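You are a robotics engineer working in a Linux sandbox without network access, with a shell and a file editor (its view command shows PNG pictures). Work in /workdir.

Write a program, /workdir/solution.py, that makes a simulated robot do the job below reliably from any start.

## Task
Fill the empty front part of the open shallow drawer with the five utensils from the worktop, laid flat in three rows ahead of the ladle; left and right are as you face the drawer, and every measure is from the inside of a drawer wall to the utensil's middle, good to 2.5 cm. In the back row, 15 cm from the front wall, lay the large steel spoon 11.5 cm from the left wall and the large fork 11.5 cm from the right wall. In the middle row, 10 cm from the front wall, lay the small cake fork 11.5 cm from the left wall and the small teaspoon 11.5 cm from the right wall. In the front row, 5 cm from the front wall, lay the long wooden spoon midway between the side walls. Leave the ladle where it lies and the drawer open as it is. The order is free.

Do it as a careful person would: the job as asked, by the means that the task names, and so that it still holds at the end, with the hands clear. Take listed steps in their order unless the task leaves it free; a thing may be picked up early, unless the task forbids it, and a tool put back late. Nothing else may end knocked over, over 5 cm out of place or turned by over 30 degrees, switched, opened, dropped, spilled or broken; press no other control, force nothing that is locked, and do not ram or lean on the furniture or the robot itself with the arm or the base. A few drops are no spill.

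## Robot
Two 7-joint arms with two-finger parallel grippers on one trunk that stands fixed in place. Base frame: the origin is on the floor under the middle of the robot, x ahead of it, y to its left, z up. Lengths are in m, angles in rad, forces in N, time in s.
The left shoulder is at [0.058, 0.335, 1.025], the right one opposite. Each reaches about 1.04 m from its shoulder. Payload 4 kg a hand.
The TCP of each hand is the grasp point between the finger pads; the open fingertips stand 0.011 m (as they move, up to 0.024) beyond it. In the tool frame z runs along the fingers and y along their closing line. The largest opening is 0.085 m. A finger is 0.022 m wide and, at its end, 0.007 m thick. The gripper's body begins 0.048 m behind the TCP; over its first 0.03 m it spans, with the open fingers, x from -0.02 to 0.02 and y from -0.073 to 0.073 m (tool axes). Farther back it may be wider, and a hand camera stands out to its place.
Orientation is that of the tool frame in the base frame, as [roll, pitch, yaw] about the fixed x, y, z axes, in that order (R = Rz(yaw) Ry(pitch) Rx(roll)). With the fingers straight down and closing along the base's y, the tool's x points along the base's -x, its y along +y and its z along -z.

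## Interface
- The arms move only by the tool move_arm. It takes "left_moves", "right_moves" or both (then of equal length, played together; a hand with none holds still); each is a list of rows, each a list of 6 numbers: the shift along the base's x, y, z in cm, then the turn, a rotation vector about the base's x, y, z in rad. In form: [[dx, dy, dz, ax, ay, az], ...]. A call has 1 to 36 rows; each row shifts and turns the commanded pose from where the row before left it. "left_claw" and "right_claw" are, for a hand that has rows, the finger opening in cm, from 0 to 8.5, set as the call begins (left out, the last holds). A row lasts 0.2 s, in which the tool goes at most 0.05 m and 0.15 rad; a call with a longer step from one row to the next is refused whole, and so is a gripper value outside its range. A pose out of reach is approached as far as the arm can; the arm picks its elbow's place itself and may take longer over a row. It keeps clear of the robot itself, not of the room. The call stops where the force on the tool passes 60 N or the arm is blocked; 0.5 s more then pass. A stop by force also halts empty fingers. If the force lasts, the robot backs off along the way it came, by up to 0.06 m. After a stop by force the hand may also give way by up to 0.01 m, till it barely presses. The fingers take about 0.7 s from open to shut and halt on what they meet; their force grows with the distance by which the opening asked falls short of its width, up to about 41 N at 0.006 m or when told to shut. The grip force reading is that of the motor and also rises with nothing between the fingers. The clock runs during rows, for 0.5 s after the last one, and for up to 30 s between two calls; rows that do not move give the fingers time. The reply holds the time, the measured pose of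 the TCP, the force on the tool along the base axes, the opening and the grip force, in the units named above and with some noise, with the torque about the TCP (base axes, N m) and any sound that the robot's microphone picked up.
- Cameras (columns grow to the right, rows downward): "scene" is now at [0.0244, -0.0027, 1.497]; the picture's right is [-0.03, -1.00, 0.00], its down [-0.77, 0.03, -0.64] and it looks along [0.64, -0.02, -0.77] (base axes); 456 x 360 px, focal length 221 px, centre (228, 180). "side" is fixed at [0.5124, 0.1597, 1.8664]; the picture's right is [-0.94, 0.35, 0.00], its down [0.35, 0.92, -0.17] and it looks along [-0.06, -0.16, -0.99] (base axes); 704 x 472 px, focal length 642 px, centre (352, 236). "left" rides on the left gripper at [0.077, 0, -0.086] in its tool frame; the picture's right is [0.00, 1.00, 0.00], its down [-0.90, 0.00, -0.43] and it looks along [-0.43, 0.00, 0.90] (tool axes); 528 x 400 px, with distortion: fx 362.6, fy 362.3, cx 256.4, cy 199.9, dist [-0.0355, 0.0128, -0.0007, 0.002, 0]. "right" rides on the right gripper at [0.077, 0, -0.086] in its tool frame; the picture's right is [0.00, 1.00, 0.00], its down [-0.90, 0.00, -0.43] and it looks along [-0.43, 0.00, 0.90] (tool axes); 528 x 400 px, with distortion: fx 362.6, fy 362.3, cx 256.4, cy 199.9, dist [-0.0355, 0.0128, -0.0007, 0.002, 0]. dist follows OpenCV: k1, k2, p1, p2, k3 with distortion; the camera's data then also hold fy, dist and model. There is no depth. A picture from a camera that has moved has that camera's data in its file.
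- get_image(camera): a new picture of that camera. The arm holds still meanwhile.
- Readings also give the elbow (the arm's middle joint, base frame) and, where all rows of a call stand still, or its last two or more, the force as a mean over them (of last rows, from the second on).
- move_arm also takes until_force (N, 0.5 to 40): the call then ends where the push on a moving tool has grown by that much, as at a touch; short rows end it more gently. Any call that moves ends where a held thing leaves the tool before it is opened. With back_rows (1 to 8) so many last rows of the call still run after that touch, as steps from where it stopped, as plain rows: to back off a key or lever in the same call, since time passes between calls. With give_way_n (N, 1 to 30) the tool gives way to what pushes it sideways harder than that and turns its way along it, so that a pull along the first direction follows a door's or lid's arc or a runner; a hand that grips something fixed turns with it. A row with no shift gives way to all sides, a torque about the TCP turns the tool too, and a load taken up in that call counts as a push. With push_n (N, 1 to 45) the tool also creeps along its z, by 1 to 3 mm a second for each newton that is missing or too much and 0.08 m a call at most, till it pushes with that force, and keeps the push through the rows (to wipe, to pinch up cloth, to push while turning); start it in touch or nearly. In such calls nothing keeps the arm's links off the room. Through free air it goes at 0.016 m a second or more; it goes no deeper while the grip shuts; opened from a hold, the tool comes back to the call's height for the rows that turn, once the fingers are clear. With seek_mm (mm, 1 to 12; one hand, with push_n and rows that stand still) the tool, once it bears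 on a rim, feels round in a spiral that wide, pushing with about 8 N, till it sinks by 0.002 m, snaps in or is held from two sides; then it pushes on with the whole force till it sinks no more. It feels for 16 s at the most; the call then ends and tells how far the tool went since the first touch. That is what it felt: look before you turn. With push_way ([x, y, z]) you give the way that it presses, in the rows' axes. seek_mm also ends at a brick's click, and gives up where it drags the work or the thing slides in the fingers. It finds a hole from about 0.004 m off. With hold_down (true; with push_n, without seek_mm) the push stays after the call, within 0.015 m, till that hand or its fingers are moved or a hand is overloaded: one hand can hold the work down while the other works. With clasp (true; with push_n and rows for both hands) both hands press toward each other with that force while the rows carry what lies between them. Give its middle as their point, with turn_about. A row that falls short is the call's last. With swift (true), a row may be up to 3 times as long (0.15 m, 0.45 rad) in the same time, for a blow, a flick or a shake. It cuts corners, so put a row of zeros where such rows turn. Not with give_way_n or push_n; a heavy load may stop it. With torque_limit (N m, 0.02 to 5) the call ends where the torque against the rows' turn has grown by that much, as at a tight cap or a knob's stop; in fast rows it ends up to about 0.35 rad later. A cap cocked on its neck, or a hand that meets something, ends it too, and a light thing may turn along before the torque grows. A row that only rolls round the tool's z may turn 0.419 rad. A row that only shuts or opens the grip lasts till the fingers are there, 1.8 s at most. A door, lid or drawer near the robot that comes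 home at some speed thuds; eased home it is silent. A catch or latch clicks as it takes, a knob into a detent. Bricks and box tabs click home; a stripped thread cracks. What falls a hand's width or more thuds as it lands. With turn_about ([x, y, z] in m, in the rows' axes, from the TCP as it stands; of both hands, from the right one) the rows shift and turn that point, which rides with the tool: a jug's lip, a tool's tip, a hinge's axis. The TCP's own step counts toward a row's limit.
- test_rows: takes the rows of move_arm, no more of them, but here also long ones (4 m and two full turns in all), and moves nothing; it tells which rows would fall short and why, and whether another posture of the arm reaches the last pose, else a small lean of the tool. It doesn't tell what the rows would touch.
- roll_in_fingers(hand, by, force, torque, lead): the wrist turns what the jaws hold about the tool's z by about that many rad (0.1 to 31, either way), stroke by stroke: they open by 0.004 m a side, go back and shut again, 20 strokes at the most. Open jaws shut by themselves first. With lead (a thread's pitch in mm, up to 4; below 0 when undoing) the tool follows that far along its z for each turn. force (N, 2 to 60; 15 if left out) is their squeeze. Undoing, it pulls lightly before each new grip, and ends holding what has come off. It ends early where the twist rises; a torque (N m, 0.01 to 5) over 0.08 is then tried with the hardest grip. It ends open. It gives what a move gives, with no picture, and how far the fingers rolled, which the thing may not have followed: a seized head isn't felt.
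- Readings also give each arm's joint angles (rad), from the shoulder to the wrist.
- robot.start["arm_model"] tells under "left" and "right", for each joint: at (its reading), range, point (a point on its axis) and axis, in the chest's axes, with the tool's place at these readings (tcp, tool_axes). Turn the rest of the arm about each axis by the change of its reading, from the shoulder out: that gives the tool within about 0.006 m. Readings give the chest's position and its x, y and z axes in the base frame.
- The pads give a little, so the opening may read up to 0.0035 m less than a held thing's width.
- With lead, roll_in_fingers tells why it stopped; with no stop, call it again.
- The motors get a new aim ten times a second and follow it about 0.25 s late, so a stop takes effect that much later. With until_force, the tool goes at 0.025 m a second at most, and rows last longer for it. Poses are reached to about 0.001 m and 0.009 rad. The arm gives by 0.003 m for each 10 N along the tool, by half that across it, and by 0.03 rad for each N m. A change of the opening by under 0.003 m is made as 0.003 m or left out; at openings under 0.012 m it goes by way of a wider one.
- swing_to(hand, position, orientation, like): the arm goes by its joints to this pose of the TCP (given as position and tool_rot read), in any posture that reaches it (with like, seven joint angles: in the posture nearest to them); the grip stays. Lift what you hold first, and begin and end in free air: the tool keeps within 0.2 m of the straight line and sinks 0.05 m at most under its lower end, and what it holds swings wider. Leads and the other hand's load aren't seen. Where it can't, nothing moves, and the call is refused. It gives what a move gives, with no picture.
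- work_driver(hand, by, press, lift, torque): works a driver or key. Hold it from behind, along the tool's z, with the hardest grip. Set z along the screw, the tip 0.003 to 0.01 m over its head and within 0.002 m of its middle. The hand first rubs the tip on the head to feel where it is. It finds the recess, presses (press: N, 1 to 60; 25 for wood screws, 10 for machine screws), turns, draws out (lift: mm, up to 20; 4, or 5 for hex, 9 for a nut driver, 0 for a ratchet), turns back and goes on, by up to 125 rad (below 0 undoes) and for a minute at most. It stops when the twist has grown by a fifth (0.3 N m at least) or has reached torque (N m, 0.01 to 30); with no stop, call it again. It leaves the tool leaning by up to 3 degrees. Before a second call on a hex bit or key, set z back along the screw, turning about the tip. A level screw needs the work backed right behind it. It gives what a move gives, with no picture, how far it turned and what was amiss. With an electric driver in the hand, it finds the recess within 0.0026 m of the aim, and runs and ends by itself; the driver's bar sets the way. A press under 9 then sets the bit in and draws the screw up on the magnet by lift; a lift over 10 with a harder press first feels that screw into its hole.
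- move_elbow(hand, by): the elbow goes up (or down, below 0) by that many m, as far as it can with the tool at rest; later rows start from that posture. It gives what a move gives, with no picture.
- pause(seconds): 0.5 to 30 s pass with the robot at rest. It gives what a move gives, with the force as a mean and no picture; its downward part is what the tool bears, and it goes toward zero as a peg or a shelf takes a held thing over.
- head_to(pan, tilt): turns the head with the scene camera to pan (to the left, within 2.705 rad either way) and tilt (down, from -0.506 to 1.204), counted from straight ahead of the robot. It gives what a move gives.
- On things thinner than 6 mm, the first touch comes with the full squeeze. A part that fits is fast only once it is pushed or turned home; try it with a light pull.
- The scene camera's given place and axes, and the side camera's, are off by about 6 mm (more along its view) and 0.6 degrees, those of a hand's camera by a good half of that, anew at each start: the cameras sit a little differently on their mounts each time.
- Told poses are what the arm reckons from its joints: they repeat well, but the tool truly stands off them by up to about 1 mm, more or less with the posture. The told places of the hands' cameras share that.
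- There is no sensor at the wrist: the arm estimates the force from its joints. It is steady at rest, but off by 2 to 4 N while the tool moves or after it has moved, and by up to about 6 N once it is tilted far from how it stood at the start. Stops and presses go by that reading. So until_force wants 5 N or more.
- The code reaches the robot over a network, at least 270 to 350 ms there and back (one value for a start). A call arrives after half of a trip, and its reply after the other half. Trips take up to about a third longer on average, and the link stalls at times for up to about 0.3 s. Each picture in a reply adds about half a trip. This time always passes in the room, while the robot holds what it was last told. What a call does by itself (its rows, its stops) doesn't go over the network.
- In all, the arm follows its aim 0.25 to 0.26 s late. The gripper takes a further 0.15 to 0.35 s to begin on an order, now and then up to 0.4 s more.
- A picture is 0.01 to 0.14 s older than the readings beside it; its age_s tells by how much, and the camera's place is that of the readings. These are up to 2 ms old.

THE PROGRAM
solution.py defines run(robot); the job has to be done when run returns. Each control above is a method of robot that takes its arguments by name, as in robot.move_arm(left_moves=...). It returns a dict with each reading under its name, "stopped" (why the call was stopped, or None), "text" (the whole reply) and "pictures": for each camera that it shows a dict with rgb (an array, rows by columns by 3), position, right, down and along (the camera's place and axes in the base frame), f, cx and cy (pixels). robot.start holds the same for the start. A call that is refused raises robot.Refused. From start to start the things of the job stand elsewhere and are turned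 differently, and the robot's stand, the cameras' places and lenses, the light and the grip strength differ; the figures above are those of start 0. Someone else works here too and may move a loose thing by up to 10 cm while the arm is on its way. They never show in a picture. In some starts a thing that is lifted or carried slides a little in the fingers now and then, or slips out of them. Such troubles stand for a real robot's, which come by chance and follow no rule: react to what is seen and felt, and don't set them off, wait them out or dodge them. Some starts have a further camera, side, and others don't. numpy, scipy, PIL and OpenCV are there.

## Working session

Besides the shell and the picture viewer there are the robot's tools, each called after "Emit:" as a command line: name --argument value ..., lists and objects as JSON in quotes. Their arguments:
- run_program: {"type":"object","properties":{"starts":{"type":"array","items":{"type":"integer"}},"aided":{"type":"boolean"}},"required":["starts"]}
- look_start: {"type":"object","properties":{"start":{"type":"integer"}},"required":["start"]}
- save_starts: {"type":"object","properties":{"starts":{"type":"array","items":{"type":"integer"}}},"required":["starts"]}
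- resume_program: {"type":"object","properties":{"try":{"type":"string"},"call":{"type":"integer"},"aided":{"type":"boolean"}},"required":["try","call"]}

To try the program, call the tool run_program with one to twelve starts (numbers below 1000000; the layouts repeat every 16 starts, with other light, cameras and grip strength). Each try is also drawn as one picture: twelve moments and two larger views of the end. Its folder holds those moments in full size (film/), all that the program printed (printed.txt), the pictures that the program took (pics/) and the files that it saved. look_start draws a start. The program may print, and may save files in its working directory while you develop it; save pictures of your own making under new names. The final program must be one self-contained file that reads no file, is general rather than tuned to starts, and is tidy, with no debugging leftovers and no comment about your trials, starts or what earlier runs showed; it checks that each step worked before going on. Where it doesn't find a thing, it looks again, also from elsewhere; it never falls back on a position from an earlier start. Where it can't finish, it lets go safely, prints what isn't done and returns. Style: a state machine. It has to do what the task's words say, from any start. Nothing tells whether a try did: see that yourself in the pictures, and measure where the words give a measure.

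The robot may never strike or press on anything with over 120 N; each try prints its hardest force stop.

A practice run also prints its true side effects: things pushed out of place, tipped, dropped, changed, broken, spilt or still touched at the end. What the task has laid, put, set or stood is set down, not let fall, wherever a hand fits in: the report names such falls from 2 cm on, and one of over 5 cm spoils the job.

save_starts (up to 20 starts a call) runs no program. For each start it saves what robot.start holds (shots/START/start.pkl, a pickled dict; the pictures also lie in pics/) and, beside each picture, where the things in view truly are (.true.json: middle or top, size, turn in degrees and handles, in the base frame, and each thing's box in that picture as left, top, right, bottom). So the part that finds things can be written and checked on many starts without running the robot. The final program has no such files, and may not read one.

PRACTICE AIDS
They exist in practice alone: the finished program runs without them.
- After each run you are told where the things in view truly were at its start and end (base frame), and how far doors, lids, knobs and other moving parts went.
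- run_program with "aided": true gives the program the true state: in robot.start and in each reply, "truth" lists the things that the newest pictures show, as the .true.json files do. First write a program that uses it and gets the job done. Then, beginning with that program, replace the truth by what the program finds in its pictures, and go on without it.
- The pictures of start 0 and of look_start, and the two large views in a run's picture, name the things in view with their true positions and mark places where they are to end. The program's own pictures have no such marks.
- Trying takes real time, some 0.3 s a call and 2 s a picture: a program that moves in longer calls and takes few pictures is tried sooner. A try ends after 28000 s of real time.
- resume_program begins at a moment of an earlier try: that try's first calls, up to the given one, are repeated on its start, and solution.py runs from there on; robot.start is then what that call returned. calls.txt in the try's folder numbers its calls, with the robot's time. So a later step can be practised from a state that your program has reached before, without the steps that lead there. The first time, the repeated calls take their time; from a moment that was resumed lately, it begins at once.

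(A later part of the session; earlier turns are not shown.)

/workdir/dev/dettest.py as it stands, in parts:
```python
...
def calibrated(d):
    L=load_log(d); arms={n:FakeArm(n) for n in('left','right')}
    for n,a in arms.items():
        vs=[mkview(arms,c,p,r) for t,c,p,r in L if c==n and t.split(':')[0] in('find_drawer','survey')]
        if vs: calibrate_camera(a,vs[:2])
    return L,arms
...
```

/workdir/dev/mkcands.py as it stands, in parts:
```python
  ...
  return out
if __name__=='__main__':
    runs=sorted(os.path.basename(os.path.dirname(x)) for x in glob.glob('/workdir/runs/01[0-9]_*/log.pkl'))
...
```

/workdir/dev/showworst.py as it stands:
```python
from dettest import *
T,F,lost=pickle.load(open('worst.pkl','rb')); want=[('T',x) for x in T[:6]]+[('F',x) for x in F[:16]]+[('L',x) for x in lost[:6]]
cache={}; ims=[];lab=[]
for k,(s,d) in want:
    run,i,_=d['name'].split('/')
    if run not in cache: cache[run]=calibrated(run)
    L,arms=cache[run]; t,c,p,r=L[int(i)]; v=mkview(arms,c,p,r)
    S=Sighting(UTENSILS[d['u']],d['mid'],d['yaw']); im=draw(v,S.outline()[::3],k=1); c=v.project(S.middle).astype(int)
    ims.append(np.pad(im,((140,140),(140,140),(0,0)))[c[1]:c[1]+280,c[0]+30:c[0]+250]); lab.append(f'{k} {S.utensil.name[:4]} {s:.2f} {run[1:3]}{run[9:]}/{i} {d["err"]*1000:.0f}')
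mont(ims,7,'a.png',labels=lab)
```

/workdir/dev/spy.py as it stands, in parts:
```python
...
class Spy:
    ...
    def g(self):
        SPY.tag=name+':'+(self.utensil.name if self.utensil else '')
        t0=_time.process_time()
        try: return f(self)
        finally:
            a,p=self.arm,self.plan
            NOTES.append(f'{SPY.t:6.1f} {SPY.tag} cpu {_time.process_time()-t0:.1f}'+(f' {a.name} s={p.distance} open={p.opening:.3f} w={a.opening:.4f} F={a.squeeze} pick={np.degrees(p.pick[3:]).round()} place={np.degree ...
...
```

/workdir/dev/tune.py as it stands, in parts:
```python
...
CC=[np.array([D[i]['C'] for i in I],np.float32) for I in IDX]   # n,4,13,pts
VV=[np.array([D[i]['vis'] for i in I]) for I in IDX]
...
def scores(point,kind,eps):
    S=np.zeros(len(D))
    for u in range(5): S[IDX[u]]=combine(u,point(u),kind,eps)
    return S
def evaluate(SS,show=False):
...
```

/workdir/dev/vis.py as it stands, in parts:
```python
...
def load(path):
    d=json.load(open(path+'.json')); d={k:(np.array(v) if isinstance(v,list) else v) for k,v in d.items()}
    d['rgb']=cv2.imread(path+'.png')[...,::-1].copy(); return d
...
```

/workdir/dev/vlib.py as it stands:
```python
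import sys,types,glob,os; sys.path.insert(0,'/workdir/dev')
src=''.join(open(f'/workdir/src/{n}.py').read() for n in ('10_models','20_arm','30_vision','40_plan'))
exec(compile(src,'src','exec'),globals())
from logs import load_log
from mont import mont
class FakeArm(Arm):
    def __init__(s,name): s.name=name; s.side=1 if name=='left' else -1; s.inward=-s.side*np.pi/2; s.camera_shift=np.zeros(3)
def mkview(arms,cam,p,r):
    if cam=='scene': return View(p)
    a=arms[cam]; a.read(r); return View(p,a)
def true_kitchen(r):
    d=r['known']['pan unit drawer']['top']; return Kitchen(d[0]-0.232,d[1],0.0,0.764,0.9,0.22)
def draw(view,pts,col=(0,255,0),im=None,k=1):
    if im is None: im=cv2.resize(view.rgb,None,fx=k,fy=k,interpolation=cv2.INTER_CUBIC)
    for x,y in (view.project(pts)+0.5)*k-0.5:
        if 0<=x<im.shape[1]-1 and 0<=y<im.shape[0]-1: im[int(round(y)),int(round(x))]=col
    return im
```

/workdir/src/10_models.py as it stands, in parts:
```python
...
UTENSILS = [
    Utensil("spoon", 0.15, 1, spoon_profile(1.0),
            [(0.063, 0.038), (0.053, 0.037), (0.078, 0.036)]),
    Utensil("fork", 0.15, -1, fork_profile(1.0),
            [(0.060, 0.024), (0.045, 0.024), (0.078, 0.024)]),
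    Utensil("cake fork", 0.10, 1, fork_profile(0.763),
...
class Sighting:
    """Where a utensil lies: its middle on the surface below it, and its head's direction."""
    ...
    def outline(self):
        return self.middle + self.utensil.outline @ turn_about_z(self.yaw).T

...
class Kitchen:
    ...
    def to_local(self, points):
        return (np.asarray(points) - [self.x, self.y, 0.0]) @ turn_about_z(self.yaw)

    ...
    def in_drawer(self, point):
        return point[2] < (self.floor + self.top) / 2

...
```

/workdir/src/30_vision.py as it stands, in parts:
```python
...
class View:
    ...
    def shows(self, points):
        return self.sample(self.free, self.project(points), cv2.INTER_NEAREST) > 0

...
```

View /workdir/dev/a.png

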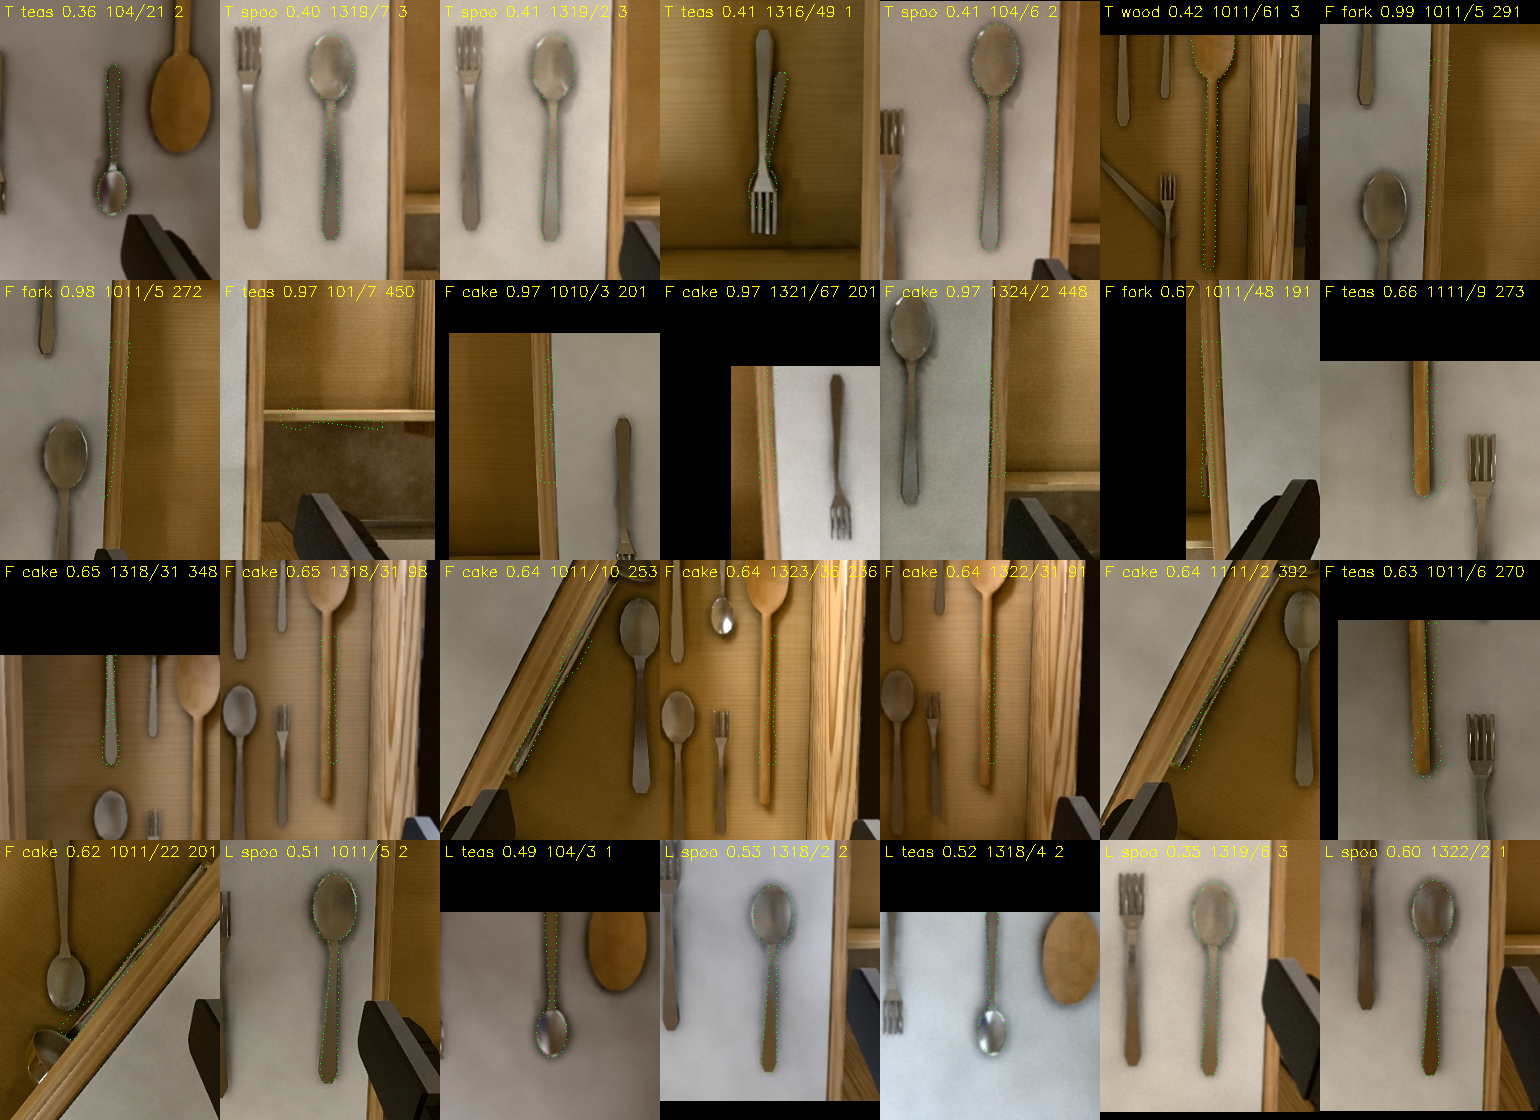

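```bash
cd /workdir/dev && python3 - <<'EOF'
from dettest import *
import pickle
D=pickle.load(open('cands.pkl','rb')); cache={}; out=[]
for d in D:
    if d['score']<0.3 and d['err']>0.012: continue
    run,i,_=d['name'].split('/')
    if run not in cache: cache={run:calibrated(run)}; last=None
    if last!=d['name']:
        L,arms=cache[run]; t,c,p,r=L[int(i)]; v=mkview(arms,c,p,r); K=true_kitchen(r); last=d['name']
    s=Sighting(UTENSILS[d['u']],d['mid'],d['yaw']); P=s.outline()
    d['dr']=K.in_drawer(s.middle)
    if d['dr']: d['vis']=d['vis']&(K.to_local(P)[:,0]<0.215)
    d['shown']=v.shows(P).mean(); d['share']=d['vis'].mean()
    if d['share']>0.4: out.append(d)
print(len(out)); pickle.dump(out,open('cands.pkl','wb'))
for u in range(5):
  for dr in (0,1):
    X=[]
    for d in out:
        if d['u']==u and d['dr']==dr and d['err']<0.006 and d['share']>0.8:
            C=d['C'].astype(float)[:,:,d['vis']]; X.append((np.median(C[3,1]-C[3,12]),np.median(C[2,1]-C[2,12]),np.median(C[3,1])))
    X=np.array(X); print(u,dr,len(X),'dchroma',np.percentile(X[:,0],[0,3,50,97,100]).round(2),'dlum',np.percentile(X[:,1],[0,3,50,97,100]).round(2),'chroma',np.percentile(X[:,2],[0,50,100]).round(2))
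EOF
```

```text
12543
0 0 31 dchroma [0.08 0.1  0.21 0.47 0.47] dlum [-0.78 -0.78 -0.5  -0.27 -0.24] chroma [0.17 0.35 0.66]
0 1 85 dchroma [-1.05 -1.04 -0.76 -0.53 -0.44] dlum [0.07 0.15 0.32 0.59 0.69] chroma [0.2  0.55 0.96]
1 0 49 dchroma [0.13 0.13 0.29 0.46 0.49] dlum [-0.81 -0.79 -0.61 -0.42 -0.4 ] chroma [0.12 0.45 0.66]
1 1 116 dchroma [-1.06 -0.94 -0.77 -0.53 -0.5 ] dlum [-0.03  0.1   0.35  0.57  0.61] chroma [0.13 0.56 0.93]
2 0 64 dchroma [0.08 0.13 0.28 0.52 0.63] dlum [-0.96 -0.88 -0.6  -0.35 -0.28] chroma [0.01 0.35 0.72]
2 1 51 dchroma [-0.77 -0.71 -0.43 -0.09 -0.03] dlum [-0.25 -0.22  0.04  0.37  0.46] chroma [0.2  0.64 1.09]
3 0 69 dchroma [0.1  0.13 0.3  0.43 0.49] dlum [-1.02 -0.98 -0.62 -0.34 -0.29] chroma [0.1  0.39 0.7 ]
3 1 72 dchroma [-0.9  -0.86 -0.6  -0.24 -0.18] dlum [-0.43 -0.3   0.22  0.47  0.62] chroma [0.17 0.51 0.78]
4 0 68 dchroma [0.52 0.57 0.76 0.94 1.03] dlum [-0.48 -0.46 -0.3  -0.1  -0.04] chroma [0.62 0.94 1.26]
4 1 44 dchroma [0.12 0.16 0.28 0.41 0.44] dlum [-0.2  -0.19 -0.09  0.05  0.09] chroma [0.7  1.19 1.58]
```

```bash
cd /workdir/dev && export OMP_NUM_THREADS=1 && cat > t1.py <<'EOF'
from tune import *
def edge(u,sel=1.5,tol=0,c0=0.02):
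    ac,al=CC[u][:,0],CC[u][:,1]
    on=np.maximum(ac-sel*al,0)[:,4-tol:5+tol].max(1)
    return on/(on+c0)
def region(u,i,o,wl,c1,top=1):
    C=CC[u][:,2:]*np.array([wl,1])[:,None,None]; v=VV[u][:,None]
    df=C[:,:,4+i]-C[:,:,4+o[0]:5+o[1]].mean(2)
    d=(df*v).sum(-1,keepdims=True)/v.sum(-1,keepdims=True); n=np.linalg.norm(d,axis=1)
    return np.clip((df*d).sum(1)/n/(top*n+c1),0,1)
res=[]
if __name__=='__main__':
  for kind in (6,9):
    res.append((*evaluate(scores(lambda u:edge(u),kind,0.03)),'edge',kind))
    for a in product((-2,),((2,3),(3,6)),(0.2,0.6),(0.03,0.1)):
        res.append((*evaluate(scores(lambda u:region(u,*a),kind,0.03)),'reg',a,kind))
        res.append((*evaluate(scores(lambda u:region(u,*a)*edge(u),kind,0.03)),'prod',a,kind))
  res.sort(key=lambda r:r[0]+r[1])
  for r in res: print(*r)
EOF
time python3 t1.py
```

```text
86 2 634 [0.54 0.56 0.59 0.64 0.8 ] [0.77 0.74 0.69 0.67] edge 9
124 3 634 [0.56 0.58 0.61 0.65 0.81] [0.77 0.75 0.73 0.71] edge 6
220 41 591 [0.26 0.36 0.4  0.47 0.79] [0.8  0.77 0.75 0.71] reg (-2, (2, 3), 0.6, 0.03) 9
269 15 619 [0.25 0.29 0.32 0.37 0.65] [0.7  0.67 0.66 0.63] prod (-2, (3, 6), 0.6, 0.03) 6
247 43 590 [0.36 0.41 0.46 0.55 0.79] [0.84 0.79 0.77 0.76] reg (-2, (2, 3), 0.6, 0.03) 6
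258 32 600 [0.22 0.25 0.35 0.44 0.79] [0.8  0.77 0.75 0.71] reg (-2, (2, 3), 0.2, 0.03) 9
273 17 617 [0.22 0.24 0.26 0.31 0.62] [0.7  0.62 0.6  0.58] prod (-2, (2, 3), 0.6, 0.03) 9
247 43 590 [0.26 0.38 0.43 0.48 0.79] [0.87 0.81 0.78 0.76] reg (-2, (3, 6), 0.6, 0.03) 9
271 20 614 [0.26 0.28 0.31 0.37 0.65] [0.69 0.66 0.65 0.63] prod (-2, (2, 3), 0.6, 0.03) 6
279 15 620 [0.22 0.26 0.28 0.33 0.62] [0.7  0.63 0.62 0.6 ] prod (-2, (3, 6), 0.6, 0.03) 9
271 38 594 [0.34 0.42 0.5  0.55 0.8 ] [0.87 0.83 0.8  0.78] reg (-2, (3, 6), 0.6, 0.03) 6
273 37 595 [0.26 0.28 0.4  0.5  0.8 ] [0.84 0.8  0.77 0.75] reg (-2, (2, 3), 0.2, 0.03) 6
276 34 599 [0.24 0.31 0.33 0.4  0.72] [0.78 0.71 0.69 0.68] reg (-2, (2, 3), 0.6, 0.1) 9
304 11 625 [0.17 0.18 0.23 0.28 0.61] [0.7  0.62 0.59 0.58] prod (-2, (2, 3), 0.2, 0.03) 9
287 32 600 [0.19 0.21 0.28 0.37 0.72] [0.78 0.71 0.69 0.67] reg (-2, (2, 3), 0.2, 0.1) 9
302 17 618 [0.19 0.21 0.24 0.29 0.58] [0.67 0.6  0.58 0.56] prod (-2, (2, 3), 0.6, 0.1) 9
310 13 621 [0.19 0.23 0.25 0.29 0.58] [0.68 0.62 0.61 0.58] prod (-2, (3, 6), 0.6, 0.1) 9
312 14 620 [0.24 0.26 0.29 0.34 0.6 ] [0.69 0.66 0.64 0.61] prod (-2, (3, 6), 0.6, 0.1) 6
295 31 600 [0.18 0.32 0.4  0.45 0.79] [0.85 0.83 0.78 0.75] reg (-2, (3, 6), 0.2, 0.03) 9
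308 19 615 [0.2  0.25 0.28 0.32 0.6 ] [0.67 0.65 0.64 0.6 ] prod (-2, (2, 3), 0.6, 0.1) 6
293 37 596 [0.32 0.37 0.39 0.48 0.74] [0.77 0.75 0.74 0.71] reg (-2, (2, 3), 0.6, 0.1) 6
321 14 621 [0.21 0.23 0.27 0.33 0.64] [0.68 0.66 0.65 0.62] prod (-2, (2, 3), 0.2, 0.03) 6
329 9 625 [0.19 0.27 0.3  0.36 0.63] [0.7  0.68 0.66 0.64] prod (-2, (3, 6), 0.2, 0.03) 6
326 12 623 [0.15 0.16 0.18 0.24 0.56] [0.68 0.59 0.57 0.56] prod (-2, (2, 3), 0.2, 0.1) 9
308 31 600 [0.21 0.23 0.33 0.39 0.73] [0.76 0.75 0.73 0.71] reg (-2, (2, 3), 0.2, 0.1) 6
333 6 629 [0.16 0.21 0.25 0.3  0.61] [0.71 0.64 0.62 0.6 ] prod (-2, (3, 6), 0.2, 0.03) 9
307 36 597 [0.22 0.41 0.43 0.51 0.8 ] [0.88 0.84 0.8  0.78] reg (-2, (3, 6), 0.2, 0.03) 6
309 38 593 [0.22 0.33 0.37 0.41 0.73] [0.83 0.76 0.74 0.72] reg (-2, (3, 6), 0.6, 0.1) 9
310 43 589 [0.27 0.38 0.44 0.48 0.74] [0.83 0.78 0.77 0.74] reg (-2, (3, 6), 0.6, 0.1) 6
325 28 604 [0.15 0.28 0.31 0.39 0.72] [0.8  0.76 0.74 0.71] reg (-2, (3, 6), 0.2, 0.1) 9
344 13 622 [0.17 0.19 0.23 0.26 0.6 ] [0.67 0.65 0.63 0.61] prod (-2, (2, 3), 0.2, 0.1) 6
353 6 630 [0.13 0.2  0.22 0.26 0.56] [0.69 0.62 0.61 0.58] prod (-2, (3, 6), 0.2, 0.1) 9
353 11 623 [0.15 0.23 0.27 0.3  0.59] [0.69 0.67 0.64 0.61] prod (-2, (3, 6), 0.2, 0.1) 6
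332 38 595 [0.17 0.34 0.39 0.44 0.74] [0.83 0.78 0.77 0.75] reg (-2, (3, 6), 0.2, 0.1) 6
real	1m28.936s
user	1m26.157s
sys	0m1.964s
```

```bash
cd /workdir/dev && export OMP_NUM_THREADS=1 && cat > t2.py <<'EOF'
from t1 import *
import tune
def edge2(u,sel,tol,c0,rel,pw):
    ac,al=CC[u][:,0],CC[u][:,1]
    on=np.maximum(ac-sel*al,0)[:,4-tol:5+tol].max(1)
    own=(on*VV[u]).sum(1,keepdims=True)/VV[u].sum(1,keepdims=True)
    c=c0+rel*own
    return on**pw/(on**pw+c**pw)
res=[]
for a in product((1.5,3),(0,1),(0.01,0.025),(0,0.25),(2,4)):
    R=[edge2(u,*a) for u in range(5)]
    res.append((*evaluate(scores(lambda u:R[u],9,0.02)),a))
res.sort(key=lambda r:r[0]+r[1])
for r in res[:10]: print(*r)
evaluate(scores(lambda u:edge2(u,*res[0][-1]),9,0.02),True)
EOF
python3 t2.py && python3 showworst.py
```

```text
61 6 630 [0.72 0.75 0.78 0.82 0.93] [0.95 0.89 0.87 0.82] (1.5, 0, 0.01, 0, 2)
53 14 622 [0.79 0.81 0.83 0.88 0.96] [0.98 0.96 0.92 0.88] (1.5, 1, 0.01, 0, 2)
58 11 625 [0.72 0.77 0.81 0.84 0.95] [0.98 0.93 0.91 0.86] (1.5, 0, 0.01, 0, 4)
57 16 620 [0.81 0.82 0.85 0.9  0.97] [1.   0.97 0.94 0.92] (1.5, 1, 0.01, 0, 4)
71 4 631 [0.47 0.58 0.66 0.71 0.88] [0.81 0.8  0.78 0.73] (3, 1, 0.01, 0, 4)
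74 4 631 [0.46 0.56 0.64 0.69 0.86] [0.79 0.79 0.77 0.71] (3, 1, 0.01, 0, 2)
77 10 626 [0.6  0.64 0.73 0.8  0.94] [0.97 0.91 0.88 0.82] (1.5, 1, 0.025, 0, 4)
83 10 626 [0.59 0.63 0.69 0.75 0.9 ] [0.92 0.87 0.83 0.78] (1.5, 1, 0.025, 0, 2)
93 3 634 [0.51 0.55 0.61 0.68 0.86] [0.85 0.8  0.76 0.72] (1.5, 0, 0.025, 0, 2)
95 4 632 [0.5  0.56 0.62 0.72 0.91] [0.92 0.86 0.82 0.78] (1.5, 0, 0.025, 0, 4)
```

View /workdir/dev/a.png

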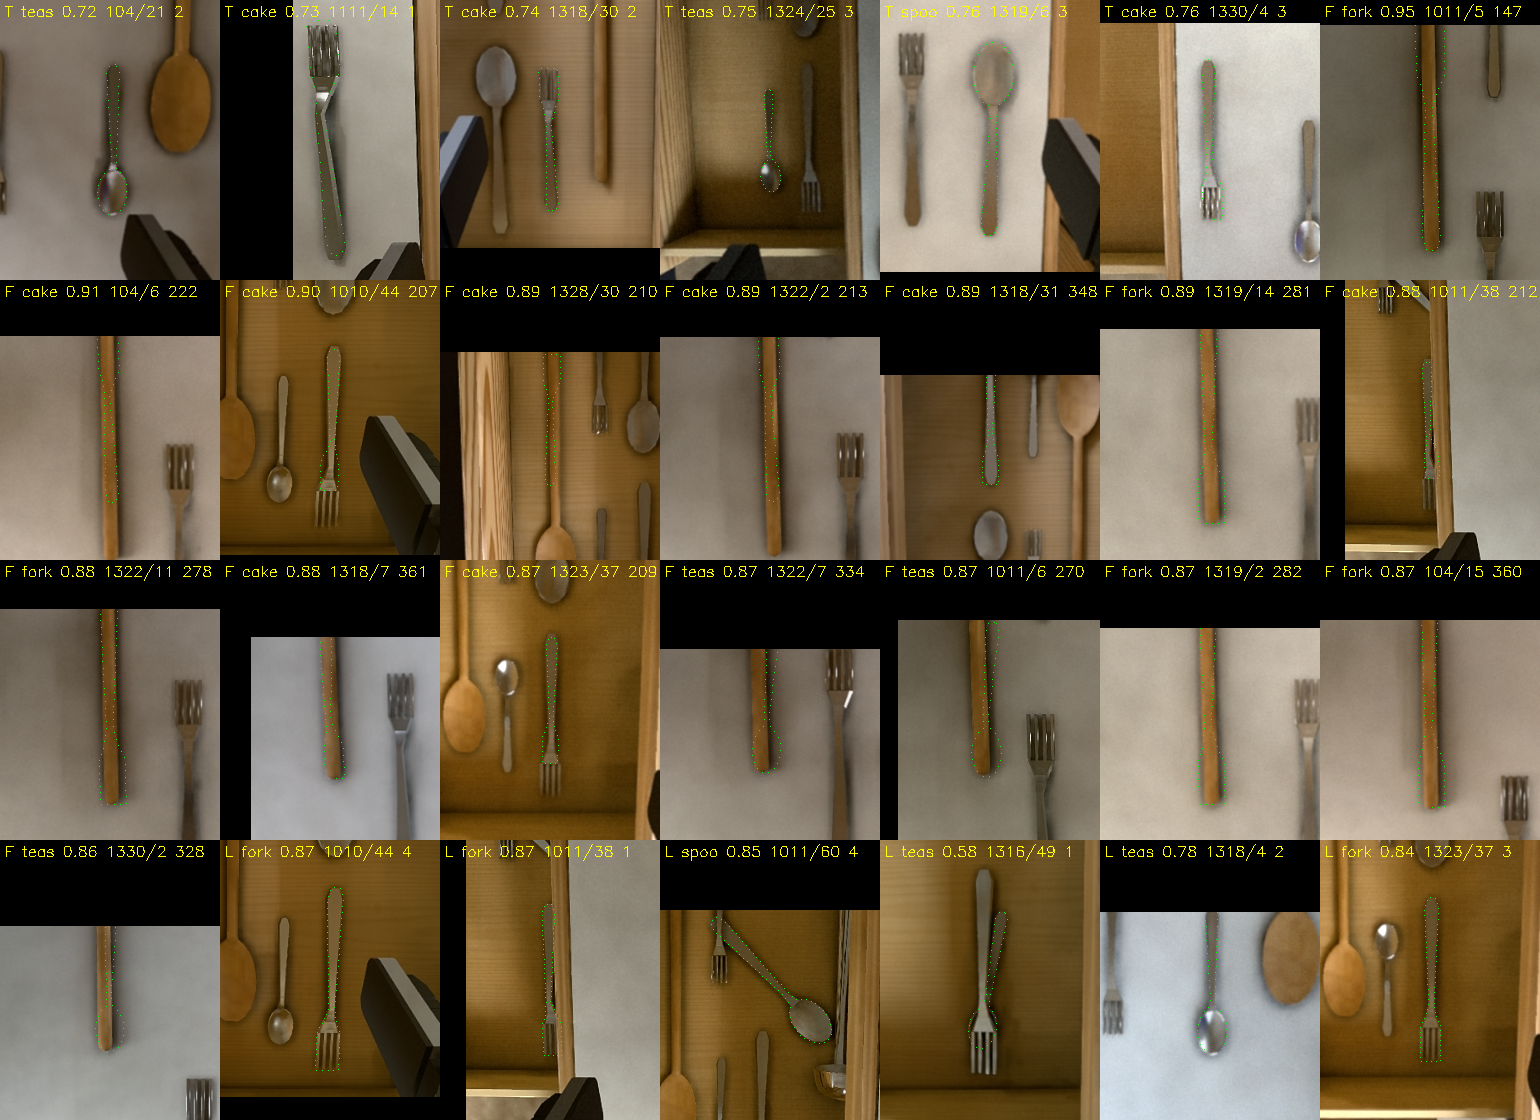

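```bash
cd /workdir/dev && export OMP_NUM_THREADS=1 && cat > t2.py <<'EOF'
from t1 import *
def ridge(u,sel,tol,d,mode,c0):
    ac,al=CC[u][:,0],CC[u][:,1]; g=np.hypot(ac,al)
    out=[]
    for k in range(4-tol,5+tol):
        side=np.maximum(ac[:,k-d],ac[:,k+d]) if mode==0 else (ac[:,k-d]+ac[:,k+d])/2
        r=np.maximum(ac[:,k]-side,0)
        out.append(r/(r+c0)*np.clip(1-sel*(al[:,k]/(g[:,k]+1e-6))**2,0,1))
    return np.max(out,0)
if __name__=='__main__':
  res=[]
  for a in product((3,8),(0,1),(1,2),(0,1),(0.003,0.01)):
    R=[ridge(u,*a) for u in range(5)]
    res.append((*evaluate(scores(lambda u:R[u],9,0.03)),a))
  res.sort(key=lambda r:r[0]+r[1])
  for r in res[:10]: print(*r)
  evaluate(scores(lambda u:ridge(u,*res[0][-1]),9,0.03),True)
EOF
python3 t2.py && python3 showworst.py
```

```text
25 1 636 [0.5  0.62 0.66 0.69 0.84] [0.75 0.7  0.67 0.65] (3, 1, 2, 1, 0.003)
35 1 637 [0.49 0.53 0.58 0.63 0.79] [0.7  0.64 0.62 0.6 ] (3, 1, 1, 1, 0.003)
41 2 636 [0.22 0.41 0.49 0.56 0.8 ] [0.61 0.6  0.58 0.54] (3, 1, 2, 0, 0.003)
45 1 635 [0.28 0.3  0.35 0.42 0.67] [0.5  0.46 0.43 0.41] (3, 0, 1, 1, 0.003)
46 1 637 [0.37 0.46 0.5  0.55 0.73] [0.63 0.61 0.58 0.53] (8, 1, 2, 1, 0.003)
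49 0 638 [0.36 0.4  0.45 0.5  0.68] [0.58 0.55 0.53 0.49] (8, 1, 1, 1, 0.003)
46 4 631 [0.34 0.35 0.42 0.48 0.75] [0.69 0.52 0.5  0.47] (3, 0, 2, 1, 0.003)
49 1 637 [0.44 0.49 0.52 0.59 0.77] [0.65 0.64 0.62 0.58] (3, 1, 2, 1, 0.01)
51 2 636 [0.18 0.33 0.39 0.45 0.68] [0.53 0.5  0.48 0.43] (8, 1, 2, 0, 0.003)
52 3 633 [0.2  0.23 0.28 0.32 0.56] [0.43 0.38 0.36 0.33] (8, 0, 1, 1, 0.003)
```

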